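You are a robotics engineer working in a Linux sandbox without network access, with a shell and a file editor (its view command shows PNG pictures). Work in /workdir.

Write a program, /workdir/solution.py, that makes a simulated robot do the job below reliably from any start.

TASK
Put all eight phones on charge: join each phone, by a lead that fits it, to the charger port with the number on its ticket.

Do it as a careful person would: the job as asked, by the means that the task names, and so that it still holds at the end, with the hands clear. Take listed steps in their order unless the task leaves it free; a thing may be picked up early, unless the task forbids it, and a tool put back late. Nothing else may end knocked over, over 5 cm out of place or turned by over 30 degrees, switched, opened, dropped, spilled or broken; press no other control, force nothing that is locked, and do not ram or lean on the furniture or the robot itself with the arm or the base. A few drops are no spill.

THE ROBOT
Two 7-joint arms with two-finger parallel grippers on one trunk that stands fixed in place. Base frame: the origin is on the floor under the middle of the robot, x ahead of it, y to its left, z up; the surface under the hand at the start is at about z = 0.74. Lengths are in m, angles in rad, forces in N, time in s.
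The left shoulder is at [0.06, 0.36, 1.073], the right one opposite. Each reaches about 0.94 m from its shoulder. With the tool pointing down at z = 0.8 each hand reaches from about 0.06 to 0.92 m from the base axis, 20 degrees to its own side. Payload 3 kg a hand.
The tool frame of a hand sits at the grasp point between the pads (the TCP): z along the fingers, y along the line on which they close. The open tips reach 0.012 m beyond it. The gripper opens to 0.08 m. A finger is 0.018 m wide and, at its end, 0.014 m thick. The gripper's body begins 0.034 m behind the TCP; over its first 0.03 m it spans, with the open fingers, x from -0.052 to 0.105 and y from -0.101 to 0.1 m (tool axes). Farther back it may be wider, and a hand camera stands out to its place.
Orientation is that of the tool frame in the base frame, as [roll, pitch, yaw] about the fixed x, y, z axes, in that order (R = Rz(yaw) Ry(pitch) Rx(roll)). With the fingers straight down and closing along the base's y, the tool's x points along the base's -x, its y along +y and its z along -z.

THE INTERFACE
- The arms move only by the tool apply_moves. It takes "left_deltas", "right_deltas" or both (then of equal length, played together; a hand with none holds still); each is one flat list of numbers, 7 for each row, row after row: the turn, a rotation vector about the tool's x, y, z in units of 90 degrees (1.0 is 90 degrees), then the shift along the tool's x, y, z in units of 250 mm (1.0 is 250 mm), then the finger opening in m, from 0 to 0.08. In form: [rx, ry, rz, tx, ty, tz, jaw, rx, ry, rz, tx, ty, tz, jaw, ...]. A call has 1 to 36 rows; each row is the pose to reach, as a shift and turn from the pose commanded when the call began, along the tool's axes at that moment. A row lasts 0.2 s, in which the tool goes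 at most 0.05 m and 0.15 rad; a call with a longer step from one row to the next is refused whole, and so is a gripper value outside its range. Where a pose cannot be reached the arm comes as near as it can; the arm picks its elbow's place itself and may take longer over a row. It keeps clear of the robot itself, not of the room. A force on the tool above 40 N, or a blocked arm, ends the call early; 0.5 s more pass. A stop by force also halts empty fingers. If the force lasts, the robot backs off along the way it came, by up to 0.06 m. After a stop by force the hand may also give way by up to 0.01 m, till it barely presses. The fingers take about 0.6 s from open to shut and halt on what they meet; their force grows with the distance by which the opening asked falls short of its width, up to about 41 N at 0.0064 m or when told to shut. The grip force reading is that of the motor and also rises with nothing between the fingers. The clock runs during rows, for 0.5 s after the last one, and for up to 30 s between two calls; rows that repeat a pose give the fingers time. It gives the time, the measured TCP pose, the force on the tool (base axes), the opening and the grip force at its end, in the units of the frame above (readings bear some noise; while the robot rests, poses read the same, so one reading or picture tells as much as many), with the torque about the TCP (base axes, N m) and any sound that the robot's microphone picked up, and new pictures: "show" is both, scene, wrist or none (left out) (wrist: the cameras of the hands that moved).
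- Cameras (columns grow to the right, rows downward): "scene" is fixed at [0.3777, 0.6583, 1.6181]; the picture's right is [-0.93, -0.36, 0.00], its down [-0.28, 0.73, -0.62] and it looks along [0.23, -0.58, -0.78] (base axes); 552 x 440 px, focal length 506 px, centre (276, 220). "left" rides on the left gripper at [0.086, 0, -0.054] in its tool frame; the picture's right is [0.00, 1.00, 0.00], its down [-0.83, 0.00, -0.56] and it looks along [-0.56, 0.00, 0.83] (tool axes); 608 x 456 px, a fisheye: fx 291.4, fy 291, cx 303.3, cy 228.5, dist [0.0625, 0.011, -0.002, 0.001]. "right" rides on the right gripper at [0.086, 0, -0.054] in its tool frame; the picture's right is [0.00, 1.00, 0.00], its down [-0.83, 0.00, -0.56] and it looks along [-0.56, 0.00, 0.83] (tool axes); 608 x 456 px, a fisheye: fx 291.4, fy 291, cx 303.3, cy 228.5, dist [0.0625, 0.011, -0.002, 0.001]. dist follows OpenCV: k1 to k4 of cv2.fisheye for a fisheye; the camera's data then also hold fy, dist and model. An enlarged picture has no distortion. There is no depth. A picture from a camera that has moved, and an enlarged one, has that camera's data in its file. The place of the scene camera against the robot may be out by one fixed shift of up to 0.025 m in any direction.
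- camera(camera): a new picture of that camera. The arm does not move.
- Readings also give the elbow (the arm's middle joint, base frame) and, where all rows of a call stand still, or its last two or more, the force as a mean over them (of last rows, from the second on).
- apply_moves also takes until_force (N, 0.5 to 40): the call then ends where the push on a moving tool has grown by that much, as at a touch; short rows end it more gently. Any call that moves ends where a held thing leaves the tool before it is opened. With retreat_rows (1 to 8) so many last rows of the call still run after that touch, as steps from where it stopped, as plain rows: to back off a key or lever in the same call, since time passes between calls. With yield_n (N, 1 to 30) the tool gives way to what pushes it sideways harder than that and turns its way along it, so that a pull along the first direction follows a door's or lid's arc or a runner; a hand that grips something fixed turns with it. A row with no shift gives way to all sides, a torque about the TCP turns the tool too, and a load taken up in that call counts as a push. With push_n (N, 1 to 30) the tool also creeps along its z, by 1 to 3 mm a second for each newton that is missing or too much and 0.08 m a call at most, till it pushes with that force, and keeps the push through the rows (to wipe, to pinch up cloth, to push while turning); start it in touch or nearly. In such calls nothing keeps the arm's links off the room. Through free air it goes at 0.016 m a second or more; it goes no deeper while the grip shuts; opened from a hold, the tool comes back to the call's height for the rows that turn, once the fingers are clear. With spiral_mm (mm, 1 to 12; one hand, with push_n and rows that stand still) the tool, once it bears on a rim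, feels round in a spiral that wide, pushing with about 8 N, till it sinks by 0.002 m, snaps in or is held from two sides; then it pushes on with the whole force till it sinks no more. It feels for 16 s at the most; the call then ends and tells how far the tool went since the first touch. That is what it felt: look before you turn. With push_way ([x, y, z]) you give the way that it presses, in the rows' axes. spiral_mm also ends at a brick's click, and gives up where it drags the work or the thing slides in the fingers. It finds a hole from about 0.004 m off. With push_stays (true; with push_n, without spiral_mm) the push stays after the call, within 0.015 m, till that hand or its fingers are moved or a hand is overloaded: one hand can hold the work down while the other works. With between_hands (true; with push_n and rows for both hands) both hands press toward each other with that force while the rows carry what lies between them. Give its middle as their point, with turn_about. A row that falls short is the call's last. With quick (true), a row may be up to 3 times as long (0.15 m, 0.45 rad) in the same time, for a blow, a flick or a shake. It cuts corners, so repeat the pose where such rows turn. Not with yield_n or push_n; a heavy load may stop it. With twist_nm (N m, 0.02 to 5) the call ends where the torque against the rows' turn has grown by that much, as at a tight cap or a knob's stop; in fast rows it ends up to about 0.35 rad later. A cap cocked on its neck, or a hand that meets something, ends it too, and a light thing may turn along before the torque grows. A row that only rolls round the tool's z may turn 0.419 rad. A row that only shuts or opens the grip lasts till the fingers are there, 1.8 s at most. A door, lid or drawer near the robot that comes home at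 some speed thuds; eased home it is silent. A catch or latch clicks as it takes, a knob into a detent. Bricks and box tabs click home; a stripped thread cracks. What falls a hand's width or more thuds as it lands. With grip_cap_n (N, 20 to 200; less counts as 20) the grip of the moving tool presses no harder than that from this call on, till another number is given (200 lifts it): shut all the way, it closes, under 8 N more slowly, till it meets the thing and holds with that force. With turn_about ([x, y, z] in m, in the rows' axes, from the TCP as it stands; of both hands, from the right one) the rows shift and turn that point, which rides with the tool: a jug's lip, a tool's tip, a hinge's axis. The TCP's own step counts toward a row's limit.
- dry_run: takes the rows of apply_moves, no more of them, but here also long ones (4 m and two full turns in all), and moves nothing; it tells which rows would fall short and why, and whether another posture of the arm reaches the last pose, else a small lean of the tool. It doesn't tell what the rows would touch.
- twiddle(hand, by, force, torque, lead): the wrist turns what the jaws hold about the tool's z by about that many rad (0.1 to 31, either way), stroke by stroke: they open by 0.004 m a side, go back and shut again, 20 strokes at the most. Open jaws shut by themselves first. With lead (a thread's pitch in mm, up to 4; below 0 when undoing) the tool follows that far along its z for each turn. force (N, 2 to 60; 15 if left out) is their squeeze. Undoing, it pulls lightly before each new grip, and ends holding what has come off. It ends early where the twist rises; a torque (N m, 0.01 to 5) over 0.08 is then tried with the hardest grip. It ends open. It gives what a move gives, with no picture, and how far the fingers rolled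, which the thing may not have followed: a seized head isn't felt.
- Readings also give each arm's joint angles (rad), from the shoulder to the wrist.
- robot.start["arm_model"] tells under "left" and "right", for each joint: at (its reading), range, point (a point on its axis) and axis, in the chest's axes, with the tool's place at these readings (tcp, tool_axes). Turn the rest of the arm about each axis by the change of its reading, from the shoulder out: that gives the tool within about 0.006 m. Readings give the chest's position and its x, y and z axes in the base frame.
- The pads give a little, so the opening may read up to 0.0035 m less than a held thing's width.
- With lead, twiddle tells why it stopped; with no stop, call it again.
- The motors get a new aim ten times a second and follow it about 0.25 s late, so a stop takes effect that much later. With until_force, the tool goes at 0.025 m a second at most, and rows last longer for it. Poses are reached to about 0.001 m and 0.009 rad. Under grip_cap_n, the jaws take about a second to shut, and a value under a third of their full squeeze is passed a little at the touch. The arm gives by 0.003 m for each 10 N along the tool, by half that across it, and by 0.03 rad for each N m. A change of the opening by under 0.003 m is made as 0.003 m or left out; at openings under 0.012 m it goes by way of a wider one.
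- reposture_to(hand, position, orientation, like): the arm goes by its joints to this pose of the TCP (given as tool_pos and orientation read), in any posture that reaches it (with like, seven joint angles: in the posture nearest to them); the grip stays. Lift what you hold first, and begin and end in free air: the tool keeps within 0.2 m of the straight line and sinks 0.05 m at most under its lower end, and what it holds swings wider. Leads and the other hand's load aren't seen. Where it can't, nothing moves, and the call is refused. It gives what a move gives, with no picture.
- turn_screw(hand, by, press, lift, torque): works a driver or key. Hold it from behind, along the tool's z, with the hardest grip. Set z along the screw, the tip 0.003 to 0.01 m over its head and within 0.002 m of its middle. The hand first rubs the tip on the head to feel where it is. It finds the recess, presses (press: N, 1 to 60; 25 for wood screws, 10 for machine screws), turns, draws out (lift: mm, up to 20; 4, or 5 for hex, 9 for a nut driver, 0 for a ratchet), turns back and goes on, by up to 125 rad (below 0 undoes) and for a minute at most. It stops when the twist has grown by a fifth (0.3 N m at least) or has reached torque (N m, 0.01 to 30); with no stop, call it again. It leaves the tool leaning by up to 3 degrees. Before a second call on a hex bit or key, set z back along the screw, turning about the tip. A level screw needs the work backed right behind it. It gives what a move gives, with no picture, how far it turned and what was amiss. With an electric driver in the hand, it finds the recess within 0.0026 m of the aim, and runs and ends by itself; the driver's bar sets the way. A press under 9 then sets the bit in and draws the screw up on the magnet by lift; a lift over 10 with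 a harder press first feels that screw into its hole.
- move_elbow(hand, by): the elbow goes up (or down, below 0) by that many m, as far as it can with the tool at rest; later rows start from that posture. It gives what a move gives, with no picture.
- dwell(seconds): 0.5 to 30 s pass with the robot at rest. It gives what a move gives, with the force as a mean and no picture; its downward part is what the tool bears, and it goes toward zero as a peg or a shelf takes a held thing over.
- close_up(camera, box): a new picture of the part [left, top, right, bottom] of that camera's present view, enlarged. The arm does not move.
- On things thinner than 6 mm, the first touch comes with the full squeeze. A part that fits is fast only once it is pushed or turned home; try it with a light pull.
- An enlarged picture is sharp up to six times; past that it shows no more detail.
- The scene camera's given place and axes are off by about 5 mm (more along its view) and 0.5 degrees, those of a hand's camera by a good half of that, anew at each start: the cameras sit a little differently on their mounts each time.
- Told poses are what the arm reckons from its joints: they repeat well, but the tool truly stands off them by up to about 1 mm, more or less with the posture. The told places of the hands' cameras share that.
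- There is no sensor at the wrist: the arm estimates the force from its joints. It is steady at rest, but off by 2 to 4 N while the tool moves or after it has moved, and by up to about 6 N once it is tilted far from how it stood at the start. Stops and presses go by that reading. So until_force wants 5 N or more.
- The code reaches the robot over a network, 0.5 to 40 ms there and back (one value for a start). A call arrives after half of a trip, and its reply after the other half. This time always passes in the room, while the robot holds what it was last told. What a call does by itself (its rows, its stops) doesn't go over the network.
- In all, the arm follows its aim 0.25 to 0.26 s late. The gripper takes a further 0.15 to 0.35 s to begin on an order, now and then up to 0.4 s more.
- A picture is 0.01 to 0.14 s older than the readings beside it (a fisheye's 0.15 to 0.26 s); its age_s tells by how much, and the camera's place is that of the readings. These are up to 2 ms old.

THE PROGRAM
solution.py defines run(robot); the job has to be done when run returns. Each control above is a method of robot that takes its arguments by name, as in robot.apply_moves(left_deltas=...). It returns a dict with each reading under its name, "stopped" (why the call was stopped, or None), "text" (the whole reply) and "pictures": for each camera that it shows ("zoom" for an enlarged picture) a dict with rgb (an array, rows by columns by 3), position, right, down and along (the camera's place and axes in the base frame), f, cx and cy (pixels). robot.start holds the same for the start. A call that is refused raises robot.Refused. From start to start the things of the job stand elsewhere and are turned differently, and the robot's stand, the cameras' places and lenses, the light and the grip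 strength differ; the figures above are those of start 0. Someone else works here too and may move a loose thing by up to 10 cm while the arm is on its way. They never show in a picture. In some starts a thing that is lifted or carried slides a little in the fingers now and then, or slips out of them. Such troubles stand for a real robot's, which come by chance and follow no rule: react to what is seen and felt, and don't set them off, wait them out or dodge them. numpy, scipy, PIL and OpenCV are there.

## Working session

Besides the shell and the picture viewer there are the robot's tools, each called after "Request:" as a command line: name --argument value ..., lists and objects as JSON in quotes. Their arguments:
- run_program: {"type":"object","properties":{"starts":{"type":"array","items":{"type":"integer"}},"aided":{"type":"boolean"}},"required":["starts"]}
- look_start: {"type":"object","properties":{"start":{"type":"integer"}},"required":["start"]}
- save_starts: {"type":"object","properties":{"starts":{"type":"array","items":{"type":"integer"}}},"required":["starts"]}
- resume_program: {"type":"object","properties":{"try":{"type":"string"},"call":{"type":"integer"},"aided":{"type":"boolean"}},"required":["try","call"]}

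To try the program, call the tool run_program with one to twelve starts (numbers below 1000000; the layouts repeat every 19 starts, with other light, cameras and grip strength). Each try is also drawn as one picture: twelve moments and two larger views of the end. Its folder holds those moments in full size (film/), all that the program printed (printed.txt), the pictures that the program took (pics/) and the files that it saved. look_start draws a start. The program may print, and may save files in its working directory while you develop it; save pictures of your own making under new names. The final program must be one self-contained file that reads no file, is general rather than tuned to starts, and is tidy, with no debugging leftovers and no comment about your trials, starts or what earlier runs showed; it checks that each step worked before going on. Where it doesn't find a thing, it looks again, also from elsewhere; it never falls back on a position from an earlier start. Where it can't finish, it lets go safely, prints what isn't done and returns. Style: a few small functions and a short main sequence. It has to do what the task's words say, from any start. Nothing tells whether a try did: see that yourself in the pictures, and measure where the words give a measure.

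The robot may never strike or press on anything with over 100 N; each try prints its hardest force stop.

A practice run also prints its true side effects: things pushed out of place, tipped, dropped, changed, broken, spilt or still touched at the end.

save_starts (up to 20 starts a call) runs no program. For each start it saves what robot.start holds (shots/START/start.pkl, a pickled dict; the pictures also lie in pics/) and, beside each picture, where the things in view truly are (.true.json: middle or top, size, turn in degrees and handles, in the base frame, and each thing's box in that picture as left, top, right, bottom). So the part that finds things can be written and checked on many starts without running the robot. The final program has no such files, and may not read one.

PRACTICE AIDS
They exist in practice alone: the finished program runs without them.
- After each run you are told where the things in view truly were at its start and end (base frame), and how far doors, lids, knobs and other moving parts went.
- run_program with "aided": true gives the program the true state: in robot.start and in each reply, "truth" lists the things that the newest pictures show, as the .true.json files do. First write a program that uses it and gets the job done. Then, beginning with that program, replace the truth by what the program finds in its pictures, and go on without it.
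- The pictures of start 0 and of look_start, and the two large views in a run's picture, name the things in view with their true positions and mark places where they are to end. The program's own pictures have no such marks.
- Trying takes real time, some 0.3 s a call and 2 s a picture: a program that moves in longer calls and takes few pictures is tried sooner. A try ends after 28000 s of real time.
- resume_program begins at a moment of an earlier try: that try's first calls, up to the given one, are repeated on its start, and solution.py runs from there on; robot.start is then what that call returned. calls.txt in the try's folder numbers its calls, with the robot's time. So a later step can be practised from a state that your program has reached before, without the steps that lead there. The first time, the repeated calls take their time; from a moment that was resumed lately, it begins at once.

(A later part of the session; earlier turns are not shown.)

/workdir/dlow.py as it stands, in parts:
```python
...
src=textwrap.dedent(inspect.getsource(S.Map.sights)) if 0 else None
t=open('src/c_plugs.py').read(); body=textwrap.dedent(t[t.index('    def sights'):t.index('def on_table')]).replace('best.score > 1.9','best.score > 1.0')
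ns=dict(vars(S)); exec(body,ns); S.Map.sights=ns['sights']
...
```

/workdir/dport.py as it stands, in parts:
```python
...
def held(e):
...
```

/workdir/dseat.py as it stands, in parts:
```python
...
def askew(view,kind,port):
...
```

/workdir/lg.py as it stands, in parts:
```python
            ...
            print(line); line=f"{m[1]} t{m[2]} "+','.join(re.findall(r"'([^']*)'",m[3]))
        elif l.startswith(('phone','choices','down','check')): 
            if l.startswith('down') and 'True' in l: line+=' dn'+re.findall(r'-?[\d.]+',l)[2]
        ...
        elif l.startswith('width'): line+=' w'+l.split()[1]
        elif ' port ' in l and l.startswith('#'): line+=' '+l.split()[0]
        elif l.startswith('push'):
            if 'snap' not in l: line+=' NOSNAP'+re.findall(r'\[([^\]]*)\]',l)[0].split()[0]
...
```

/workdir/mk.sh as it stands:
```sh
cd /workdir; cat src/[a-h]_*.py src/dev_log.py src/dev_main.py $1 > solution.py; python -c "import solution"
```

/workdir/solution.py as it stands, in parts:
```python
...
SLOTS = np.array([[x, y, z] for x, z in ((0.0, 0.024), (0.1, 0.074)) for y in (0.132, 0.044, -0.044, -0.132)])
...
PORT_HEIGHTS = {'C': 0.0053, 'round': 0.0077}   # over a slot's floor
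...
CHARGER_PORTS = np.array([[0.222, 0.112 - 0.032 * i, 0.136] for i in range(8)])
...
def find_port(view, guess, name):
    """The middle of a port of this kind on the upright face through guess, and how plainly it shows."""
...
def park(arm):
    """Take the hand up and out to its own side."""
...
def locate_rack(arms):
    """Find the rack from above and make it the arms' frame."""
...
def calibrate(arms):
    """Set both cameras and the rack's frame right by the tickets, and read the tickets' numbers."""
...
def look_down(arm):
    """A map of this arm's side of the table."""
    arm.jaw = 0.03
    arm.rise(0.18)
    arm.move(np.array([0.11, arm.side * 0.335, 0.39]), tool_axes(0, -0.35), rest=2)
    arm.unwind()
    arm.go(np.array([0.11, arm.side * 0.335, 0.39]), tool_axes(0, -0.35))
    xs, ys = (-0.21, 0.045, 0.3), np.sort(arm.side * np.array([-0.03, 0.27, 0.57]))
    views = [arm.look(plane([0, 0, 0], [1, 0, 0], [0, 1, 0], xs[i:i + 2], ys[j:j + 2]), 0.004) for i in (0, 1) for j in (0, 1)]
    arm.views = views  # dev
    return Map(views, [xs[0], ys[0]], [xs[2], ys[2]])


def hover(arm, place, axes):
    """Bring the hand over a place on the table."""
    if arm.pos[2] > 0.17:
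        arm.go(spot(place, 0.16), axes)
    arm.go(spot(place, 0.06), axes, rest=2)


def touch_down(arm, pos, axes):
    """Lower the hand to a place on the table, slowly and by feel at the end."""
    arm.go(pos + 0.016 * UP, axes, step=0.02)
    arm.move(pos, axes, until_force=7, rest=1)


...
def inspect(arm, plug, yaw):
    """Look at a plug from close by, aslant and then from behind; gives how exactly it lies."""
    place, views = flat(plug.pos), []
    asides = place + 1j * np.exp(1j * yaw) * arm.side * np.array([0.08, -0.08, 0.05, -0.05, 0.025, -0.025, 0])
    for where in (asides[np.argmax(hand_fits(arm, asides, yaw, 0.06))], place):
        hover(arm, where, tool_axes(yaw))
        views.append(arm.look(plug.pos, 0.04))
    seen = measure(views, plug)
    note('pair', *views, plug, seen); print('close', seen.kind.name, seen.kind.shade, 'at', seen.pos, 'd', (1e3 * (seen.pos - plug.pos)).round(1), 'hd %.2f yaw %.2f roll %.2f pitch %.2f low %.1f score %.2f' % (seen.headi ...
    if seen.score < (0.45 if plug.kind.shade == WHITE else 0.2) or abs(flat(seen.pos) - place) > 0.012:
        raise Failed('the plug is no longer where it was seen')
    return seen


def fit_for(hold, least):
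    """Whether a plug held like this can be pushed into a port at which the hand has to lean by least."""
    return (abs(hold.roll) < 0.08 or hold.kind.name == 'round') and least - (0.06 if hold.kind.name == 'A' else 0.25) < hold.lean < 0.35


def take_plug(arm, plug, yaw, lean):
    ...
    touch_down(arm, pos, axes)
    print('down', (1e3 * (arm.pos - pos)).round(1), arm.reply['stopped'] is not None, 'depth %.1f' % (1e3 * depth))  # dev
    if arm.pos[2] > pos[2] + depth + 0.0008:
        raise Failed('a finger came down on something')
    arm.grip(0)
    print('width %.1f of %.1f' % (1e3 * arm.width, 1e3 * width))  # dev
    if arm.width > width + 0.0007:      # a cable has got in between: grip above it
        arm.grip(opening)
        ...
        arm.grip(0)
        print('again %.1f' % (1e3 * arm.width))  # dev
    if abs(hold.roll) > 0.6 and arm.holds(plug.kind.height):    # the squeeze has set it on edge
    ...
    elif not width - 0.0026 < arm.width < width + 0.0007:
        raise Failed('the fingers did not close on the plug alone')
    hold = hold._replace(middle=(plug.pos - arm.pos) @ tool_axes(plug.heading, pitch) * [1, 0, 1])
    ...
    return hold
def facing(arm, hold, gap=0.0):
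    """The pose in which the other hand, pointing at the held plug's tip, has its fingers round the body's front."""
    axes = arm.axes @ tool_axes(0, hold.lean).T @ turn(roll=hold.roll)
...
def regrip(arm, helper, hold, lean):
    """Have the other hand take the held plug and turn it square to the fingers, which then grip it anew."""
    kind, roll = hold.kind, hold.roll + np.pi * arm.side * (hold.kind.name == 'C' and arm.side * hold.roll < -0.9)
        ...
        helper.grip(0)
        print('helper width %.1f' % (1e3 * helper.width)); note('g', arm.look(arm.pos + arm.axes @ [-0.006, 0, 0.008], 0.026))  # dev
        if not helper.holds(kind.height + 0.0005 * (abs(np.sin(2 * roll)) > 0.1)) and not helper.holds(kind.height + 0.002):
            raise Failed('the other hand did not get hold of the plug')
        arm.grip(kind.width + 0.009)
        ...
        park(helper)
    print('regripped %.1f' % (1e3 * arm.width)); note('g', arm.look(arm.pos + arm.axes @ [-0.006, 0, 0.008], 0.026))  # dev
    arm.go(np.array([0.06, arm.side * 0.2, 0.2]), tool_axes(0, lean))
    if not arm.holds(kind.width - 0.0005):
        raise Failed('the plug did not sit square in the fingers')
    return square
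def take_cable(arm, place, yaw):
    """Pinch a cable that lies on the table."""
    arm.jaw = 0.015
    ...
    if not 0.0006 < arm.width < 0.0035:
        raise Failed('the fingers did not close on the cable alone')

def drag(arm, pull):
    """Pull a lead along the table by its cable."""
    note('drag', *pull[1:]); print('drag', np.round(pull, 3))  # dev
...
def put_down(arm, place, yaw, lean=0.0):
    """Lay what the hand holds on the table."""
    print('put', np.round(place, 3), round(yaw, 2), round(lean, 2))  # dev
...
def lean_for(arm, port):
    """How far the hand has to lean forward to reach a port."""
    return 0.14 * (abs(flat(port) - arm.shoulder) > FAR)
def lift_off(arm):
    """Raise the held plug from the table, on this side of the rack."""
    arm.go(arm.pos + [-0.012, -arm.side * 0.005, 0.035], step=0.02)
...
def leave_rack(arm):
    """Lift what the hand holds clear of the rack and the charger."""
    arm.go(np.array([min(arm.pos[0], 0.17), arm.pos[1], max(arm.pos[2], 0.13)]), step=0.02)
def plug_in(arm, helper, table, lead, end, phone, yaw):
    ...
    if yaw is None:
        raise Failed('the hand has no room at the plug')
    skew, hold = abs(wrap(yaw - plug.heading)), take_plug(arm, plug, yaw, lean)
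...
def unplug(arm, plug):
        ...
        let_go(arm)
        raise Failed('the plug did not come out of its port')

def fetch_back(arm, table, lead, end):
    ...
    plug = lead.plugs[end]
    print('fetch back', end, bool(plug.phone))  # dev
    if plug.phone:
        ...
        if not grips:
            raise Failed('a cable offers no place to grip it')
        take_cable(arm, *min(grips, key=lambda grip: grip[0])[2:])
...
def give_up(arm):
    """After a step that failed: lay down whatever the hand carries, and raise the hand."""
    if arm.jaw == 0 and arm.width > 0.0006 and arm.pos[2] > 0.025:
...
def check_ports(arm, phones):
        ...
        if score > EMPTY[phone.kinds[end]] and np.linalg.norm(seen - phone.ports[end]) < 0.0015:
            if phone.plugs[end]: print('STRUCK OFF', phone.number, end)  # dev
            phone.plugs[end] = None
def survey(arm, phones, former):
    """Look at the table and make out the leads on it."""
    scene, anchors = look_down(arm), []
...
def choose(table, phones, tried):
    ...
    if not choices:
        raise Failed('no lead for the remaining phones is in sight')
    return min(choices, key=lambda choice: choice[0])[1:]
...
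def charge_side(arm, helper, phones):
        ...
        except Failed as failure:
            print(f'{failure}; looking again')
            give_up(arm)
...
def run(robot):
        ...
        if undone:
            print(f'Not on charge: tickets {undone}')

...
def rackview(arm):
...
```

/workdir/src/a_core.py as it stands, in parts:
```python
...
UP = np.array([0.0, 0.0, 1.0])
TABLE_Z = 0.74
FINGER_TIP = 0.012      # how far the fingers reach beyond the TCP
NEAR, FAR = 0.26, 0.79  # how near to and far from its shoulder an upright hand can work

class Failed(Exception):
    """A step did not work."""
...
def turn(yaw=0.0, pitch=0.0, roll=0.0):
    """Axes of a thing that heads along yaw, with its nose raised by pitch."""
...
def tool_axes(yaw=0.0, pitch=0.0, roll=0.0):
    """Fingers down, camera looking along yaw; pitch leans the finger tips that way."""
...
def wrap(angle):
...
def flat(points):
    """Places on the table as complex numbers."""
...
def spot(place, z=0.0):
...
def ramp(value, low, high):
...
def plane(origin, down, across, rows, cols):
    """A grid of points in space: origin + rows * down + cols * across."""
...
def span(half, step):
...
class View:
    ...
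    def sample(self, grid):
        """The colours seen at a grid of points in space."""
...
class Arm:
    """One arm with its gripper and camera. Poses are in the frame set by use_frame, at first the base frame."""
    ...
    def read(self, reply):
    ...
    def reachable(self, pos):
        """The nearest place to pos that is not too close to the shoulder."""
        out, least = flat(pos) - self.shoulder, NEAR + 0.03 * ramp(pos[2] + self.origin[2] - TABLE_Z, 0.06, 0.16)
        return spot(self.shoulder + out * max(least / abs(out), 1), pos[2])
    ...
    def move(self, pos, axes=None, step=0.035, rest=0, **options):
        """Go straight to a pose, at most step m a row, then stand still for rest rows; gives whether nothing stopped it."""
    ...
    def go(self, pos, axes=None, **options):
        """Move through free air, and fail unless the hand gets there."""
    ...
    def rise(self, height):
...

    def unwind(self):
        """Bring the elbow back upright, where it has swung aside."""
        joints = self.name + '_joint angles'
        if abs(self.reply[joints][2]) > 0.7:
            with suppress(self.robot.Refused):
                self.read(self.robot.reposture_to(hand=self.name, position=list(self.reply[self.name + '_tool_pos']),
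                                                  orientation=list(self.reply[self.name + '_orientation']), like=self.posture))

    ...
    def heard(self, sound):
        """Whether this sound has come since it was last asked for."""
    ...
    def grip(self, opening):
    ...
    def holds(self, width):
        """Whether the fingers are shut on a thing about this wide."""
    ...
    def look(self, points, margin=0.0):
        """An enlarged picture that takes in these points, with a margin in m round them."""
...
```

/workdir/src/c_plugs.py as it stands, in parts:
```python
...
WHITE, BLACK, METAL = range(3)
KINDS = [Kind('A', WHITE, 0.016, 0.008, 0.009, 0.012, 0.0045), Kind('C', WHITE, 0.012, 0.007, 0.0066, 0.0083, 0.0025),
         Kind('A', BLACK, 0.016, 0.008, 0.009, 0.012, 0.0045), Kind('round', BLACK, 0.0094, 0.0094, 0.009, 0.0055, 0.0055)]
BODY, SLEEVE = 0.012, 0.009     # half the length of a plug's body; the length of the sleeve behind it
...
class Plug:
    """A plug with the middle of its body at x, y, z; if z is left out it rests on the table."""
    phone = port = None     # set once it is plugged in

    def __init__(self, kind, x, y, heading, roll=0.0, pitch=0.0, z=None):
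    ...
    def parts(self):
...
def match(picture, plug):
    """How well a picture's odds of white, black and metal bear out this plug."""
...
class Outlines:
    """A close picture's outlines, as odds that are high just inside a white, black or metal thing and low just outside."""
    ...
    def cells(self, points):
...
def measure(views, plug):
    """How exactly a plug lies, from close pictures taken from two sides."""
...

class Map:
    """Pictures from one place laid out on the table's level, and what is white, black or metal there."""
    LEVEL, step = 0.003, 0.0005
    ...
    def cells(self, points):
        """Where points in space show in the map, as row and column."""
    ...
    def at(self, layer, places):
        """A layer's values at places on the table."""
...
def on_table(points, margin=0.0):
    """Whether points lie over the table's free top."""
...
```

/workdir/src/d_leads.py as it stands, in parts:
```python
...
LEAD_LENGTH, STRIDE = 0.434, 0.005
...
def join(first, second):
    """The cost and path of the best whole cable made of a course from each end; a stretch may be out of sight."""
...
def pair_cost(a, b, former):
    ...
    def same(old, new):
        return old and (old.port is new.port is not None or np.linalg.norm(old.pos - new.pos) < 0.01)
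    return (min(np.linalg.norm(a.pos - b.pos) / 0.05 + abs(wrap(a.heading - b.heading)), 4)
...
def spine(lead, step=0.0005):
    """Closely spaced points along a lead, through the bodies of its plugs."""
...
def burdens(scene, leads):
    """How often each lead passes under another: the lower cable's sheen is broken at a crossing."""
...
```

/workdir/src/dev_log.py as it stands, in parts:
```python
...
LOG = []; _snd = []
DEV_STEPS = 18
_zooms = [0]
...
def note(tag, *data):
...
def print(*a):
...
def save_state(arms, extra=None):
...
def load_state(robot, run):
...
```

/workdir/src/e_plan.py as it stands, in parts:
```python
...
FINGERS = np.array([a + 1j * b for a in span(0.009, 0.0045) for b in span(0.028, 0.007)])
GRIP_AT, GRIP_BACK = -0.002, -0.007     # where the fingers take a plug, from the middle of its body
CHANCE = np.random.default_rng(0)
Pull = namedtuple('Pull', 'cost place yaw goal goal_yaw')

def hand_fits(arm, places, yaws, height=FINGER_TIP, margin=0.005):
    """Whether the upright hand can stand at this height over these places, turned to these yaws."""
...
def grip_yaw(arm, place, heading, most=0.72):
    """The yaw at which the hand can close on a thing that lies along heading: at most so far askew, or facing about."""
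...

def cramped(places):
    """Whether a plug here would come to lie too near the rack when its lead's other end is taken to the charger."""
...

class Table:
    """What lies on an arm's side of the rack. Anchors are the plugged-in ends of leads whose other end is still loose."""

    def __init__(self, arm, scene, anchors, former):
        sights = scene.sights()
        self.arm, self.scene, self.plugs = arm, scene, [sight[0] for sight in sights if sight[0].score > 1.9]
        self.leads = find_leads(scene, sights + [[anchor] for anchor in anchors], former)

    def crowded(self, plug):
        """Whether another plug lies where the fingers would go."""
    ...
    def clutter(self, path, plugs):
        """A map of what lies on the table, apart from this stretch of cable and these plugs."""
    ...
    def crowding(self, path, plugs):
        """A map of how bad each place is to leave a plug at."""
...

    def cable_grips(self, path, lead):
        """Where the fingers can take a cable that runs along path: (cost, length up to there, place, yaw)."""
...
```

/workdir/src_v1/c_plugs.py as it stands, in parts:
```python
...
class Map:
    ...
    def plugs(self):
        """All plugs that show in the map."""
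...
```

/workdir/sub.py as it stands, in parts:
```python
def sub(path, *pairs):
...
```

View /workdir/view/t.png

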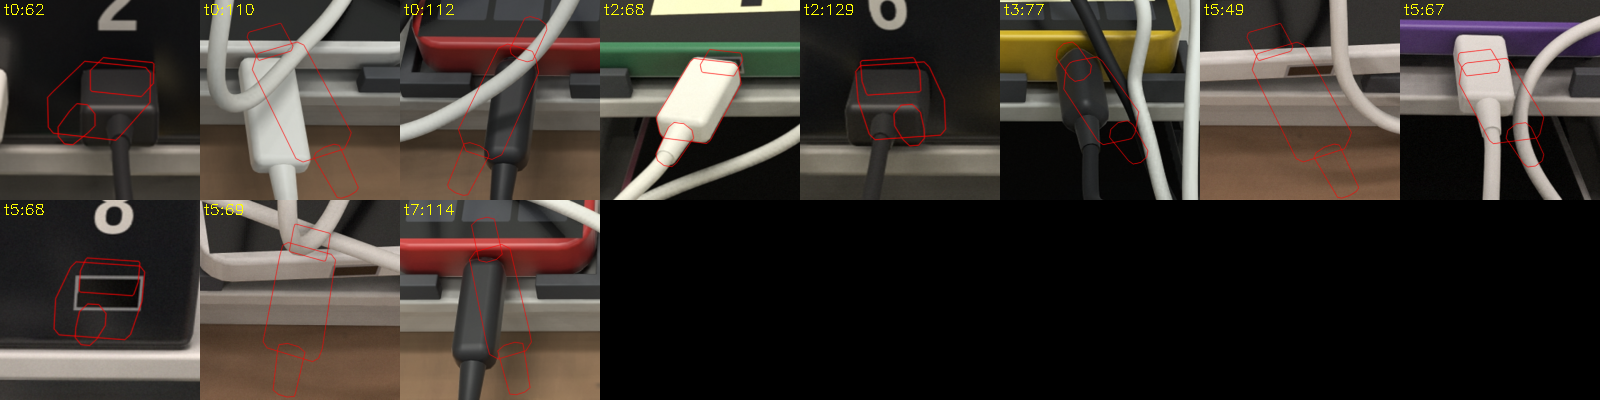

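```bash
cd /workdir; cp -r src src_v4; cat sub.py; python - <<'E'
from sub import sub
sub('src/a_core.py',
 ("NEAR, FAR = 0.26, 0.79  # how near to and far from its shoulder an upright hand can work","NEAR, FAR = 0.3, 0.79   # how near to and far from its shoulder an upright hand can work"),
 ("NEAR + 0.03 * ramp(pos[2] + self.origin[2] - TABLE_Z, 0.06, 0.16)","NEAR - 0.02 + 0.025 * ramp(pos[2] + self.origin[2] - TABLE_Z, 0.03, 0.12)"),
 ('''    def unwind(self):
        """Bring the elbow back upright, where it has swung aside."""
        joints = self.name + '_joint angles'
        if abs(self.reply[joints][2]) > 0.7:
''','''    def unwind(self):
        """Bring the elbow back upright where it has swung aside, and open it where it is folded shut."""
        joints, out = self.name + '_joint angles', flat(self.pos) - self.shoulder
        if self.reply[joints][3] > 3:
            self.move(self.pos + spot(0.04 * out / abs(out)))
        if abs(self.reply[joints][2]) > 0.7:
'''))
sub('src/c_plugs.py',
 ("    phone = port = None     # set once it is plugged in\n","    phone = None    # the phone whose lead it belongs to, if it sits in a port\n"),
 ('''class Map:
''','''def lift_in_grip(view, plug):
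    """How much higher than this plug the one in the fingers shows, by the front edge of its body."""
    rises, edge = span(0.008, 0.0002), plug.pos + [BODY - 0.001, 0, plug.kind.height / 2 - 0.0003]
    light = np.log(view.sample(plane(edge, UP, [0, 1, 0], rises, span(0.002, 0.0002))).max(-1).mean(1) + 8)
    change = ndimage.gaussian_filter1d(light, 1.5, order=1) * (1 if plug.kind.shade == BLACK else -1)
    first = np.argmax((change == ndimage.maximum_filter1d(change, 7)) & (change > 0.4 * change.max()))
    return rises[first] - 0.001 * (plug.kind.shade == WHITE)     # a white body merges with its bright tip


def sits_askew(view, kind, port):
    """Whether the plug at a port plainly stands at an angle to it."""
    picture = Outlines(view, port, 0.0004)
    straight, *slanted = (max(match(picture, Plug(kind, port[0] + x - BODY, port[1] + y - 0.016 * yaw, yaw, z=port[2]))
                              for x in span(0.003, 0.001) for y in span(0.001, 0.0005)) for yaw in (0, 0.2, -0.2, 0.3, -0.3))
    print('seated', round(straight, 2), round(max(slanted), 2))  # dev
    return max(slanted) > max(1.5 * straight, 0.2)


class Map:
'''))
sub('src/d_leads.py',
 ('''        return old and (old.port is new.port is not None or np.linalg.norm(old.pos - new.pos) < 0.01)''','''        return old and np.linalg.norm(old.pos - new.pos) < 0.01'''))
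s=open('src/e_plan.py').read()
a=s.index('def cramped'); b=s.index('class Table')
s=s[:a]+s[b:]
s=s[:s.index('    def cable_grips')]+'''    def tries(self, place):
        """How often the fingers have gone for this place since the last plug went in."""
        return sum(abs(place - other) < 0.012 for other in self.tried)

    def hindrance(self, lead, path, place, yaw, half):
        """From 0 to 20: how much lies where the fingers would close, up to so far to each side of a place on a lead's path."""
        pads = np.add.outer(span(0.011, 0.001), 1j * span(half, 0.001))
        return min(0.3 * self.scene.at(self.clutter(path, lead.plugs), spot(place + pads * np.exp(1j * yaw))).sum(), 20)

    def cable_grips(self, lead, end):
        """Where the fingers can take a lead's cable: (cost, length from this end, place, yaw)."""
        path, other, grips = flat(spine(lead, STRIDE))[::1 - 2 * end], lead.plugs[1 - end], []
        for i in range(10, min(len(path) - 3, 26 if other and other.phone else 60), 2):
            place, heading = path[i], wrap(2 * np.angle(path[i + 2] - path[i - 2])) / 2
            yaw = grip_yaw(self.arm, place, heading, 0.48)
            if yaw is not None and on_table(spot(place), 0.01):
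                own = (np.r_[path[:i - 6], path[i + 7:]] - place) * np.exp(-1j * yaw)
                cost = self.hindrance(lead, path, place, yaw, 0.022) + 3 * abs(np.sin(yaw - heading)) + 8 * self.tries(place)
                cost += 10 * np.any((abs(own.real) < 0.011) & (abs(own.imag) < 0.023))
                grips.append((cost + 8 * i * STRIDE, i * STRIDE - 0.009, place, yaw))
        return grips

    def faults(self, plug, length, goals, crowding):
        """How badly a plug will lie once its cable, held at this length from it, is pulled to each of the goals."""
        away = flat(plug.pos) - goals
        places = np.where(abs(away) > length, goals + away * length / abs(away), flat(plug.pos))
        headings = plug.heading + wrap(np.angle(away) - plug.heading) * ramp(abs(away) - length, 0, 0.04)
        return (self.scene.at(crowding, spot(places)) + 6 * ~hand_fits(self.arm, places, headings)
                + 2 * ~hand_fits(self.arm, places, headings, margin=0.025))

    def plan_pull(self, lead, end):
        """How to pull a lead by its cable so that the plug at this end comes to lie free; None if there is no way."""
        plug, other, pulls = lead.plugs[end], lead.plugs[1 - end], []
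        path, goals = flat(spine(lead, STRIDE))[::1 - 2 * end], self.places(-0.08, 0.24, 0.2, 0.46, 0.02)
        crowdings = [self.crowding(path[:30], [plug]), self.crowding(path, lead.plugs)]
        for cost, length, place, yaw in self.cable_grips(lead, end):
            twist = wrap(np.angle((flat(plug.pos) - goals) / (flat(plug.pos) - place)))
            yaws = yaw + np.clip(twist, -0.9, 0.9)
            cost += 6 * abs(goals - place) + 3 * ramp(abs(twist), 0.9, 1.6) + self.faults(plug, length, goals, crowdings[length > 0.13])
            cost += 99 * (abs(flat(plug.pos) - goals) < length + 0.025) + 99 * (abs(twist) > 1.6)
            for share in (0.33, 0.67, 1):
                cost += 99 * ~hand_fits(self.arm, place + share * (goals - place), yaw + share * (yaws - yaw))
            if other and other.phone:
                cost += 99 * (abs(goals - flat(other.phone.ports[0])) > LEAD_LENGTH - length - 0.025)
            pulls.append(Pull(cost.min(), place, yaw, goals[cost.argmin()], yaws[cost.argmin()]))
        return min((pull for pull in pulls if pull.cost < 90), key=lambda pull: pull.cost, default=None)

    def places(self, front, back, inner, outer, step):
        """A grid of places on this side of the table."""
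        return np.add.outer(np.arange(front, back + step / 2, step), 1j * self.arm.side * np.arange(inner, outer + step / 2, step)).ravel()

    def free_place(self, lead, yaw, port=None):
        """A free place to lay an end of this lead at, where the hand fits at this yaw, and within the cable's reach of a port."""
        places = self.places(0.02, 0.16, 0.33, 0.43, 0.01)
        cost = self.scene.at(self.crowding(flat(spine(lead, STRIDE)), lead.plugs), spot(places))
        cost += 6 * abs(places - 0.1 - 0.38j * self.arm.side) + 99 * ~hand_fits(self.arm, places, yaw, margin=0.025)
        if port is not None:
            cost += 50 * ramp(abs(places - flat(port)), 0.38, 0.48)
        return places[np.argmin(cost + [0.5 * self.tries(place) for place in places])]
'''
s=s.replace('''    def __init__(self, arm, scene, anchors, former):
        sights = scene.sights()
        self.arm, self.scene, self.plugs = arm, scene, [sight[0] for sight in sights if sight[0].score > 1.9]
''','''    def __init__(self, arm, scene, anchors, former, tried):
        self.arm, self.scene, self.tried, sights = arm, scene, tried, scene.sights()
        self.plugs = [sight[0] for sight in sights if sight[0].score > 1.9]
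''').replace('''GRIP_AT, GRIP_BACK = -0.002, -0.007     # where the fingers take a plug, from the middle of its body
CHANCE = np.random.default_rng(0)
''','''GRIP_AT = -0.007    # where the fingers take a plug, from the middle of its body: its front stays free for the other hand
''')
open('src/e_plan.py','w').write(s)
E
cat > src/f_hands.py <<'E'

# ---------------------------------------------------------------- picking up and laying down

GAP = 0.0025    # between an open finger and the plug
HANGING = 0.5   # the height of the hand at which a lead hangs clear of the table

# How a plug is held: its middle in the tool frame, the hand's lean at which it lies level, its roll,
# and whether it was set square in the fingers rather than picked off the table.
Hold = namedtuple('Hold', 'kind middle lean roll square')


def look_down(arm):
    """A map of this arm's side of the table."""
    arm.jaw = 0.08
    arm.rise(0.18)
    arm.jaw, post = 0.03, (np.array([0.11, arm.side * 0.335, 0.39]), tool_axes(0, -0.35))
    arm.move(*post, rest=2)
    arm.unwind()
    arm.go(*post)
    xs, ys = (-0.21, 0.045, 0.3), np.sort(arm.side * np.array([-0.03, 0.27, 0.57]))
    views = [arm.look(plane([0, 0, 0], [1, 0, 0], [0, 1, 0], xs[i:i + 2], ys[j:j + 2]), 0.004) for i in (0, 1) for j in (0, 1)]
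    arm.views = views  # dev
    return Map(views, [xs[0], ys[0]], [xs[2], ys[2]])


def hover(arm, place, axes):
    """Bring the hand over a place on the table."""
    if arm.pos[2] > 0.17:
        arm.go(spot(place, 0.16), axes)
    arm.go(spot(place, 0.06), axes, rest=2)


def touch_down(arm, pos, axes):
    """Lower the hand to a place on the table, slowly and by feel at the end."""
    arm.go(pos + 0.016 * UP, axes, step=0.02)
    arm.move(pos, axes, until_force=7, rest=1)


def let_go(arm, by=0.012):
    """Open the fingers by so much and draw the hand straight up."""
    arm.grip(min(arm.width + by, 0.08))
    arm.move(arm.pos + 0.045 * UP, step=0.02)


def inspect(arm, plug, yaw):
    """Look at a plug from close by, aslant and then from behind; gives how exactly it lies."""
    place, views = flat(plug.pos), []
    asides = place + 1j * np.exp(1j * yaw) * arm.side * np.array([0.08, -0.08, 0.05, -0.05, 0.025, -0.025, 0])
    for where in (asides[np.argmax(hand_fits(arm, asides, yaw, 0.06))], place):
        hover(arm, where, tool_axes(yaw))
        views.append(arm.look(plug.pos, 0.04))
    seen = measure(views, plug)
    note('pair', *views, plug, seen); print('close', seen.kind.name, seen.kind.shade, 'at', seen.pos, 'd', (1e3 * (seen.pos - plug.pos)).round(1), 'hd %.2f yaw %.2f roll %.2f pitch %.2f low %.1f score %.2f' % (seen.heading, yaw, seen.roll, seen.pitch, seen.low * 1e3, seen.score), seen.fits)  # dev
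    if seen.score < (0.45 if plug.kind.shade == WHITE else 0.2) or abs(flat(seen.pos) - place) > 0.012:
        raise Failed('the plug is no longer where it was seen')
    return seen


def take_plug(arm, plug, yaw, lean):
    """Grip a plug, if possible so that it lies level when the hand leans by this much, and raise it."""
    about = np.pi * (abs(wrap(yaw - plug.heading)) > np.pi / 2)
    pitch = 0 if about else np.clip(lean + plug.pitch, -0.35 * ramp(plug.pos[0], 0.2, 0.12), lean + 0.05)
    skew, width = abs(wrap(yaw + about - plug.heading)), np.ptp(plug.parts()[2][1] @ turn(plug.heading)[:, 1])
    opening = arm.jaw = width / np.cos(skew) + 0.018 * np.tan(skew) + 2 * GAP
    axes, middle = tool_axes(yaw, pitch), plug.pos + GRIP_AT * plug.axes[:, 0]
    roll = plug.roll * (plug.kind.name != 'round')
    depth = min(plug.kind.height / 2 + 0.0015 * abs(np.sin(roll)), middle[2] - 0.0006 - 0.009 * abs(np.sin(pitch)))
    pos = middle + (depth - FINGER_TIP) * axes[:, 2]
    touch_down(arm, pos, axes)
    print('down', (1e3 * (arm.pos - pos)).round(1), arm.reply['stopped'] is not None, 'depth %.1f' % (1e3 * depth))  # dev
    if arm.pos[2] > pos[2] + depth + 0.0008:
        raise Failed('a finger came down on something')
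    arm.grip(0)
    print('width %.1f of %.1f' % (1e3 * arm.width, 1e3 * width))  # dev
    if arm.width > width + 0.0007:      # a cable has got in between: grip above it
        arm.grip(opening)
        arm.move(pos + depth * UP, axes, rest=1)
        arm.grip(0)
        print('again %.1f' % (1e3 * arm.width))  # dev
    if abs(roll) > 0.6 and arm.holds(plug.kind.height):     # the squeeze has set it on edge
        roll = np.sign(roll) * np.pi / 2
    elif abs(roll) < 0.6 and arm.holds(plug.kind.width - 0.0012):   # or flat
        roll = 0.0
    elif not width - 0.0026 < arm.width < width + 0.0007:
        raise Failed('the fingers did not close on the plug alone')
    hold = Hold(plug.kind, (plug.pos - arm.pos) @ tool_axes(plug.heading, pitch) * [1, 0, 1], pitch - plug.pitch, roll, False)
    arm.go(arm.pos + 0.02 * UP - 0.003 * plug.axes[:, 0], step=0.01)
    return hold


def take_cable(arm, table, place, yaw):
    """Pinch a cable that lies on the table."""
    table.tried.append(place)
    arm.jaw = 0.015
    hover(arm, place, tool_axes(yaw))
    touch_down(arm, spot(place, FINGER_TIP + 0.0002), tool_axes(yaw))
    arm.grip(0)
    print('cable', round(arm.pos[2], 4), arm.width)  # dev
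    if not 0.0006 < arm.width < 0.0026:
        raise Failed('the fingers did not close on the cable alone')


def drag(arm, table, pull):
    """Pull a lead along the table by its cable."""
    note('drag', *pull[1:]); print('drag', np.round(pull, 3))  # dev
    take_cable(arm, table, pull.place, pull.yaw)
    arm.go(spot(pull.place, 0.025), step=0.012)
    arm.go(spot(pull.goal, 0.025), tool_axes(pull.goal_yaw), step=0.02)
    arm.move(spot(pull.goal, 0.016), until_force=7, rest=1)
    let_go(arm)


def lift_off(arm):
    """Raise the held plug from the table, on this side of the rack."""
    arm.go(arm.pos + [-0.012, -arm.side * 0.005, 0.035], step=0.02)
    y = abs(arm.pos[1])
    arm.go(np.array([min(arm.pos[0], 0.12), arm.side * min(y, max(y - 0.05, 0.32)), 0.14]), step=0.03)


def hang_out(arm, place, yaw):
    """Lift the held lead till it hangs over a place, free of all the others."""
    arm.go(np.array([min(arm.pos[0], 0.15), np.clip(arm.pos[1], -0.4, 0.4), 0.2]), step=0.02)
    arm.go(spot(place, HANGING), tool_axes(yaw, -0.1), step=0.02, rest=3)
    print('hang', np.round(place, 3)); note('hang', arm.look([spot(place), spot(place, 0.25)], 0.15), place)  # dev


def put_down(arm, place, yaw, lean=0.0):
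    """Lay what the hand holds on the table."""
    print('put', np.round(place, 3), round(yaw, 2), round(lean, 2))  # dev
    axes = tool_axes(yaw, np.clip(lean, 0, 0.14))
    arm.rise(0.06)
    arm.go(spot(place, np.clip(arm.pos[2], 0.06, 0.14)), axes, step=0.025)
    touch_down(arm, spot(place, 0.0145), axes)
    let_go(arm)


def leave_rack(arm):
    """Lift what the hand holds clear of the rack and the charger."""
    arm.go(np.array([min(arm.pos[0], 0.17), arm.pos[1], max(arm.pos[2], 0.13)]), step=0.02)


def give_up(arm):
    """After a step that failed: lay down whatever the hand carries, and raise the hand."""
    if arm.jaw == 0 and arm.width > 0.0006 and arm.pos[2] > 0.025:
        with suppress(Failed):
            leave_rack(arm)
            return put_down(arm, 0.08 + 0.36j * arm.side, 0.5 * arm.side)
    let_go(arm, 0.012 if abs(arm.pos[1]) > 0.19 else 0.004)


# ---------------------------------------------------------------- plugging in

def lean_for(arm, port):
    """How far the hand has to lean forward to reach a port."""
    return 0.14 * (abs(flat(port) - arm.shoulder) > FAR)


def fit_for(hold, least):
    """Whether a plug held like this can be pushed into a port at which the hand has to lean by least."""
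    return abs(hold.roll) < 0.08 and least - (0.06 if hold.kind.name == 'A' else 0.25) < hold.lean < 0.35


def facing(arm, hold, gap=0.0):
    """The pose in which the other hand, pointing at the held plug's tip, has its fingers round the body's front."""
    axes = arm.axes @ tool_axes(0, hold.lean).T @ turn(roll=hold.roll)
    return (arm.pos + arm.axes @ hold.middle + (FINGER_TIP + 0.004 + gap) * axes[:, 0],
            axes @ [[0, 0, -1], [-arm.side, 0, 0], [0, arm.side, 0]])


def regrip(arm, helper, hold, lean):
    """Have the other hand take the held plug and turn it square to the fingers, which then grip it anew."""
    kind = hold.kind
    hold = hold._replace(roll=hold.roll + np.pi * arm.side * (kind.name == 'C' and arm.side * hold.roll < -0.9))
    square = Hold(kind, np.array([GRIP_AT, 0, FINGER_TIP - kind.height / 2 - 0.0005]), lean, 0.0, True)
    if arm.pos[2] < 0.3:
        arm.go(np.array([0.04, arm.side * min(abs(arm.pos[1]), 0.25), 0.2]), tool_axes())
    arm.go(np.array([0.04, arm.side * 0.08, 0.26]), tool_axes(-arm.side * np.pi / 2, 0.7 + hold.lean), rest=2)
    try:
        helper.jaw = kind.height + 0.013
        helper.go(*facing(arm, hold, 0.1))
        helper.go(*facing(arm, hold, 0.025), step=0.02, rest=1)
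        helper.move(*facing(arm, hold), until_force=7, rest=1)
        print('helper', (1e3 * (helper.pos - facing(arm, hold)[0])).round(1), helper.reply['stopped'] is not None, 'roll %.2f' % hold.roll)  # dev
        helper.grip(0)
        print('helper width %.1f' % (1e3 * helper.width)); note('g', arm.look(arm.pos + arm.axes @ [-0.006, 0, 0.008], 0.026))  # dev
        if not kind.height - 0.0022 < helper.width < kind.height + 0.003:
            raise Failed('the other hand did not get hold of the plug')
        arm.grip(kind.width + 0.009)
        helper.move(*facing(arm, square), rest=2)
        print('turned', (1e3 * (helper.pos - facing(arm, square)[0])).round(1), 'width %.1f' % (1e3 * helper.width))  # dev
        arm.grip(0)
    finally:
        helper.grip(kind.height + 0.009)
        helper.move(helper.pos - 0.08 * helper.axes[:, 2], step=0.02)
        park(helper)
    print('regripped %.1f' % (1e3 * arm.width)); note('g', arm.look(arm.pos + arm.axes @ [-0.006, 0, 0.008], 0.026))  # dev
    arm.go(np.array([0.06, arm.side * 0.2, 0.2]), tool_axes(0, lean))
    if not kind.width - 0.0027 < arm.width < kind.width + 0.003 * (kind.name == 'round'):
        raise Failed('the plug did not sit square in the fingers')
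    return square


def approach(arm, at_mouth, axes, aside):
    """Bring the held plug before a port. Coming down aside of it, the hand sweeps cables out of the way."""
    arm.go(spot(flat(at_mouth) - 0.021 + 1j * aside, max(at_mouth[2] + 0.025, 0.12)), axes, step=0.025)
    arm.go(at_mouth + [-0.013, aside, 0.02], axes, step=0.03)
    for y in (aside, -0.4 * aside) if aside else ():
        arm.move(at_mouth + [-0.007, y, 0], axes, until_force=10)
    arm.move(at_mouth - [0.009, 0, 0], axes, until_force=10, rest=2)
    return np.linalg.norm(arm.pos - at_mouth + [0.009, 0, 0]) < 0.003


def aim(arm, hold, port):
    """By how much the hand has to shift for the held plug to meet a phone's port; None if the plug has moved in the fingers."""
    middle, is_round = arm.pos + arm.axes @ hold.middle, hold.kind.name == 'round'
    view = arm.look(arm.pos + arm.axes @ [-0.006, 0, 0.008], 0.026)
    seen, score = find_port(view, port, hold.kind.name)
    lift = lift_in_grip(view, Plug(hold.kind, *middle[:2], 0, z=middle[2]))
    note('port', view, hold.kind, arm.pos, arm.axes, hold.middle, port); print('port', (1e3 * (seen - port)).round(1), round(score, 2), 'lift %.1f' % (1e3 * lift), arm.width)  # dev
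    shift = (seen - port) * (score > 0.15 and np.linalg.norm(seen - port) < 0.0025)
    if is_round and not hold.square:
        return shift - lift * UP if abs(lift) < 0.0013 else None
    return shift if abs(lift) < 0.003 else None


def push_home(arm, kind, at_mouth, axes):
    """Push the held plug straight into the port before it; gives whether it snapped in."""
    arm.go(at_mouth - [0.003, 0, 0], axes, step=0.003)
    arm.heard('snap')
    for force in (22, 12):
        arm.move(at_mouth + [kind.tip + 0.009, 0, 0], axes, until_force=force, step=0.001)
        print('push', arm.reply['stopped'] is not None, (1e3 * (arm.pos - at_mouth)).round(1), arm.force.round(0), arm.sounds)  # dev
        if arm.heard('snap'):
            return True
    note('stuck', arm.look(arm.pos + arm.axes @ [-0.006, 0, 0.008], 0.026))  # dev
    arm.move(at_mouth - [0.012, 0, 0], axes, step=0.003)
    return False


def plug_in(arm, helper, hold, phone, end):
    """Plug the held plug into its port and let it go."""
    port = phone.ports[end]
    lean = lean_for(arm, port)
    well_held = fit_for(hold, lean)
    for aside in (0, 0.03, -0.03) if end else (0, 0):
        if not well_held:
            hold = regrip(arm, helper, hold, lean)
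        axes = tool_axes(0, hold.lean)
        at_mouth = port - axes @ hold.middle - [BODY + hold.kind.tip, 0, 0]
        there = approach(arm, at_mouth, axes, arm.side * aside)
        if not there: print('not there', (1e3 * (arm.pos - at_mouth)).round(1))  # dev
        if not end: note('port', arm.look(arm.pos + arm.axes @ [-0.006, 0, 0.008], 0.026), hold.kind, arm.pos, arm.axes, hold.middle, port); print('port A')  # dev
        shift = aim(arm, hold, port) if end and there else np.zeros(3)
        if there and shift is not None and push_home(arm, hold.kind, at_mouth + shift, axes):
            let_go(arm, 0.004)
            phone.seated[end] = True
            note('done', arm.look(port - [0.02, 0, 0], 0.04)); print('== in', phone.number, end, round(arm.reply['time']))  # dev
            return
        well_held = end and shift is not None and (hold.square or not aside)
        leave_rack(arm)
    raise Failed(f'the {hold.kind.name} plug for ticket {phone.number} did not snap in')


def unplug(arm, phone, end):
    """Grip the plug that sits in a port and draw it out; gives how it is held."""
    kind, port = phone.kinds[end], phone.ports[end]
    hold = Hold(kind, np.array([GRIP_AT, 0, FINGER_TIP - kind.height / 2]), lean_for(arm, port), 0.0, True)
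    axes = tool_axes(0, hold.lean)
    pos = port - axes @ hold.middle - [BODY, 0, 0]
    arm.jaw = kind.width + (0.012 if end else 0.002)
    arm.go(spot(flat(pos) - 0.012, 0.2), axes)
    arm.go(pos + 0.02 * UP, axes, step=0.03, rest=1)
    arm.move(pos, axes, until_force=15, rest=1)
    arm.grip(0)
    print('unplug', (1e3 * (arm.pos - pos)).round(1), arm.width); note('g', arm.look(arm.pos + arm.axes @ [-0.006, 0, 0.008], 0.04))  # dev
    if not arm.holds(kind.width) or not arm.move(arm.pos - [0.02, 0, 0], step=0.002, rest=1):
        let_go(arm, 0.004)
        raise Failed('the plug did not come out of its port')
    phone.seated[end] = False
    leave_rack(arm)
    return hold
E
cat > src/g_job.py <<'E'

# ---------------------------------------------------------------- the job

STEPS = 30      # the most looks and moves spent on one side at a time
EMPTY = {'A': 0.6, 'C': 0.3, 'round': 0.15}     # how plainly a port shows at least when no plug is in it


class Phone:
    """A phone, and for the two ends of its lead: their kinds of plug, their ports and whether they sit in them."""

    def __init__(self, number, socket, port):
        self.number, self.kinds = int(number), KINDS[:2] if socket == 'C' else KINDS[2:]
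        self.ports, self.seated = (CHARGER_PORTS[number - 1], port), [False, False]


def find_phones(arm, numbers):
    """The phones on this arm's side: the upper row first, as finished leads come to lie over it."""
    phones = []
    slots = [4, 5, 0, 1] if arm.side > 0 else [7, 6, 3, 2]
    arm.go(SLOTS[slots[0]] + [-0.05, 0, 0.15], tool_axes())
    for slot in slots:
        arm.go(SLOTS[slot] + [-0.05, 0, 0.06], tool_axes(), rest=2)
        view = arm.look(SLOTS[slot] + 0.006 * UP, 0.03)
        finds = {name: find_port(view, SLOTS[slot] + height * UP, name) for name, height in PORT_HEIGHTS.items()}
        name = 'C' if finds['C'][1] > max(finds['round'][1], 0.27) else 'round'
        note('phone', view, slot); print('phone', numbers[slot], name, finds[name][0], [round(float(f[1]), 2) for f in finds.values()])  # dev
        phones.append(Phone(numbers[slot], name, finds[name][0]))
    park(arm)
    return phones


def check_ports(arm, helper, phones):
    """Look at the ports that ought to hold a plug: strike off those that stand empty, and plug in anew what sits askew."""
    askew, arm.jaw = [], 0.08
    arm.rise(0.18)
    arm.go(np.array([-0.02, arm.side * 0.08, 0.2]), tool_axes(0, 0.2), rest=2)
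    for phone, end in product(phones, (0, 1)):
        kind, port = phone.kinds[end], phone.ports[end]
        if phone.seated[end]:
            view = arm.look(port - [BODY, 0, 0], 0.032)
            seen, score = find_port(view, port, kind.name)
            note('check', view, port, kind.name, True); print('check', phone.number, end, round(score, 2), seen - port)  # dev
            if score > EMPTY[kind.name] and np.linalg.norm(seen - port) < 0.0025:
                print('STRUCK OFF', phone.number, end)  # dev
                phone.seated[end] = False
            elif sits_askew(view, kind, port):
                print('ASKEW', phone.number, end)  # dev
                askew.append((phone, end))
    for phone, end in askew:
        plug_in(arm, helper, unplug(arm, phone, end), phone, end)


def survey(arm, phones, former, tried):
    """Look at the table and make out the leads on it."""
    scene, anchors = look_down(arm), []
    for phone, end in product(phones, (0, 1)):
        if phone.seated[end] and not all(phone.seated):
            anchors.append(Plug(phone.kinds[end], *scene.low + scene.cells(phone.ports[end] - [BODY, 0, 0]) * scene.step, 0))
            anchors[-1].phone, anchors[-1].score = phone, 20
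    table = Table(arm, scene, anchors, former, tried)
    note('over', arm.side, arm.views, table.plugs, table.leads, anchors, former)  # dev
    print('leads', round(arm.reply['time']), [(''.join('-' if not p else p.kind.name[0] + '!' * int(abs(p.roll) > 1) + '*' * bool(p.phone) for p in l.plugs), round(next(c for o in scene.offers for c, _, m in o if m is l) + 8 * sum(p.score for p in l.plugs if p))) for l in table.leads], len(table.plugs))  # dev
    return table


def too_early(phone, waiting):
    """How much better it is to leave this phone for later: most of all if its lead would run across an open upper port."""
    return 0.5 * waiting.index(phone) + 2.5 * any(other is not phone and other.ports[1][0] > 0.05
                                                  and abs(other.ports[1][1] - phone.ports[0][1]) < 0.012 for other in waiting)


def choose(table, phones):
    """The lead to work on and the phone it is for: a begun lead first, then one that lies on top and is easy to grip."""
    waiting, choices = [phone for phone in phones if not any(phone.seated)], []
    for lead, burden in zip(table.leads, burdens(table.scene, table.leads)):
        begun = [plug.phone for plug in lead.plugs if plug and plug.phone]
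        if begun:
            return lead, begun[0]
        cost = 3 * burden + sum(1.5 * table.tries(flat(plug.pos)) if plug else 5 for plug in lead.plugs) + table.awkward(lead)
        choices += [(cost + too_early(phone, waiting), lead, phone) for phone in waiting if phone.kinds[0].shade == lead.shade]
        print('choices', round(float(burden), 1), round(float(table.awkward(lead)), 1), round(float(cost), 1))  # dev
    if not choices:
        raise Failed('no lead for the remaining phones is in sight')
    return min(choices, key=lambda choice: choice[0])[1:]


def connect_charger(arm, helper, table, lead, phone, hold):
    """Lift the lead that is held by its charger end clear of the others, let it down on top of them and plug that end in."""
    hang_out(arm, table.free_place(lead, 1.5 * arm.side, phone.ports[0]) + 0.02j * arm.side, -arm.side)
    plug_in(arm, helper, hold, phone, 0)


def connect(arm, helper, table, lead, phone, yaw):
    """Pick up the end of a lead that is to go in next and plug it in; if it can only be gripped askew, lay it straight."""
    end = int(phone.seated[0])
    plug = inspect(arm, lead.plugs[end], yaw)
    yaw = grip_yaw(arm, flat(plug.pos), plug.heading)
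    if yaw is None:
        raise Failed('the hand has no room at the plug')
    skew, hold = abs(wrap(yaw - plug.heading)), take_plug(arm, plug, yaw, lean_for(arm, phone.ports[end]))
    if skew > 0.5:
        yaw = wrap(arm.side * end + np.pi * (skew > np.pi / 2))
        put_down(arm, table.free_place(lead, yaw, phone.ports[0] if end else None), yaw, hold.lean * (skew < np.pi / 2))
    elif end:
        lift_off(arm)
        plug_in(arm, helper, hold, phone, end)
    else:
        connect_charger(arm, helper, table, lead, phone, hold)


def start_over(arm, helper, table, lead, phone):
    """Lift a lead, out of its port or by its cable, till it hangs over the table, and lay it down anew."""
    print('fetch back', phone.seated)  # dev
    if phone.seated[0]:
        return connect_charger(arm, helper, table, lead, phone, unplug(arm, phone, 0))
    if phone.seated[1]:
        unplug(arm, phone, 1)
    else:
        grips = table.cable_grips(lead, int(lead.plugs[0] is None))
        if not grips:
            raise Failed('a cable offers no place to grip it')
        take_cable(arm, table, *min(grips, key=lambda grip: grip[0])[2:])
    hang_out(arm, 0.16 + 0.4j * arm.side, 0)
    put_down(arm, table.free_place(lead, 0) - 0.04, 0)


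def advance(arm, helper, table, lead, phone):
    """Plug in a lead's next end, or else lay it out so that this can be done; each try at one place takes another way."""
    end = int(phone.seated[0])
    plug = None if phone.seated[1] else lead.plugs[end]
    place = flat((plug or lead.plugs[1 - end]).pos)
    tries = table.tries(place)
    table.tried.append(place)
    yaw = grip_yaw(arm, place, plug.heading) if plug and on_table(plug.pos, 0.006) else None
    pull = table.plan_pull(lead, end) if plug and (yaw is None or tries or table.crowded(plug)) else None
    ways = (['grip'] * (yaw is not None) + ['pull'] * bool(pull))[::-1 if pull and table.crowded(plug) else 1]
    ways = (ways + ways)[:3 - end] + ['start over']
    way = ways[tries % len(ways)]
    print('way', way[:5], ways, tries, plug and plug.pos, plug and round(plug.heading, 2))  # dev
    if way == 'grip':
        connect(arm, helper, table, lead, phone, yaw)
    elif way == 'pull':
        drag(arm, table, pull)
    else:
        start_over(arm, helper, table, lead, phone)


def unfinished(phones):
    return [phone for phone in phones if not all(phone.seated)]


def charge_side(arm, helper, phones):
    """Connect these phones, looking at the table anew before each step and at the ports when a plug pops or all are in."""
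    leads, tried = [], []
    for _ in range(STEPS):
        try:
            if arm.heard('pop') or not unfinished(phones):
                check_ports(arm, helper, phones)
                if not unfinished(phones):
                    break
            if _ > DEV_STEPS: break  # dev
            table = survey(arm, phones, leads, tried)
            leads, left = table.leads, len(unfinished(phones))
            advance(arm, helper, table, *choose(table, phones))
            if len(unfinished(phones)) < left:
                tried.clear()
        except Failed as failure:
            print(f'{failure}; looking again')
            give_up(arm)
    rackview(arm)  # dev
    park(arm)


def run(robot):
    sounds = []
    left, right = Arm(robot, 'left', sounds), Arm(robot, 'right', sounds)
    locate_rack([left, right])
    numbers = calibrate([left, right])
    save_state([left, right], numbers)  # dev
    sides = [(left, right, find_phones(left, numbers)), (right, left, find_phones(right, numbers))]
    for side in sides + sides[:1]:
        if side is sides[0] and DEV_ONCE and any(p.seated[0] for p in sides[1][2]) and unfinished(side[2]): break  # dev
        charge_side(*side)
    undone = [phone.number for *_, phones in sides for phone in unfinished(phones)]
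    print(f'Not on charge: tickets {undone}' if undone else 'All eight phones are on charge.')
E
python - <<'E'
from sub import sub
sub('src/e_plan.py',
 ('''    def cable_grips(self''','''    def awkward(self, lead):
        """From 0 to 3: how hard it is to get hold of a lead's charger end."""
        plug = lead.plugs[0]
        if not plug or self.crowded(plug) or grip_yaw(self.arm, flat(plug.pos), plug.heading, 0.48) is None:
            return 1.5
        path = flat(spine(lead, STRIDE))[:20]
        return 0.06 * self.hindrance(lead._replace(plugs=[plug]), path, flat(plug.pos + GRIP_AT * plug.axes[:, 0]), plug.heading, 0.024)

    def cable_grips(self'''),("From 0 to 3: how hard","From 0 to 1.5: how hard"))
sub('src/dev_log.py',("DEV_STEPS = 18","DEV_STEPS = 16; DEV_ONCE = True"))
sub('lg.py',("l.startswith(('phone','choices','down','check'))","l.startswith(('phone','choices','down','check','seated'))"),
 ("line+=' '+l.split()[0]\n","line+=' '+l.split()[0]+(' L'+l.split('lift ')[1].split()[0] if 'lift' in l else '')\n        elif l.startswith('hang'): line+=' h'+l[6:-2]\n"))
E
sh mk.sh; python -m pyflakes solution.py 2>/dev/null | head
```

```text
def sub(path, *pairs):
    s=open(path).read()
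    for a,b in pairs:
        assert s.count(a)==1,(path,a,s.count(a))
        s=s.replace(a,b)
    open(path,'w').write(s)
```

```bash
cd /workdir; python - <<'E'
from sub import sub
sub('src/f_hands.py',
 ("tool_axes(yaw, -0.1), step=0.02, rest=3)","tool_axes(yaw), step=0.02, rest=3)"),
 ('''def facing(arm''','''def holds_square(arm, kind):
    """Whether the fingers are shut on the sides of such a plug; a round one may be turned any way."""
    return arm.holds(kind.width) or (kind.name == 'round' and arm.holds(kind.width + 0.0024))


def facing(arm'''),
 ("    if not kind.width - 0.0027 < arm.width < kind.width + 0.003 * (kind.name == 'round'):","    if not holds_square(arm, kind):"),
 ("    if not arm.holds(kind.width) or not arm.move(","    if not holds_square(arm, kind) or not arm.move("),
 ('''        if not there: print''','''        if arm.width < 0.004:
            raise Failed('the plug slipped out of the fingers')
        if not there: print'''))
sub('src/g_job.py',
 ("leads, left = table.leads, len(unfinished(phones))","leads, seated = table.leads, np.sum([phone.seated for phone in phones])"),
 ("if len(unfinished(phones)) < left:","if np.sum([phone.seated for phone in phones]) > seated:"))
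sub('src/dev_log.py',("DEV_STEPS = 16","DEV_STEPS = 3"))
E
cat > src/x_setup.py <<'E'

def setup(robot, run, side, done):
    arms, numbers = load_state(robot, run); arm = arms[side < 0]
    slots = [4, 5, 0, 1] if arm.side > 0 else [7, 6, 3, 2]
    phones = [Phone(numbers[s], 'round' if numbers[s] in (2, 6) else 'C', SLOTS[s] + UP * (0.0077 if numbers[s] in (2, 6) else 0.0053)) for s in slots]
    for ph in phones:
        for e in range(done.get(ph.number, 0)): ph.seated[e] = True
    return arms, arm, phones
E
sh mk.sh
```

```text
(no output)
```

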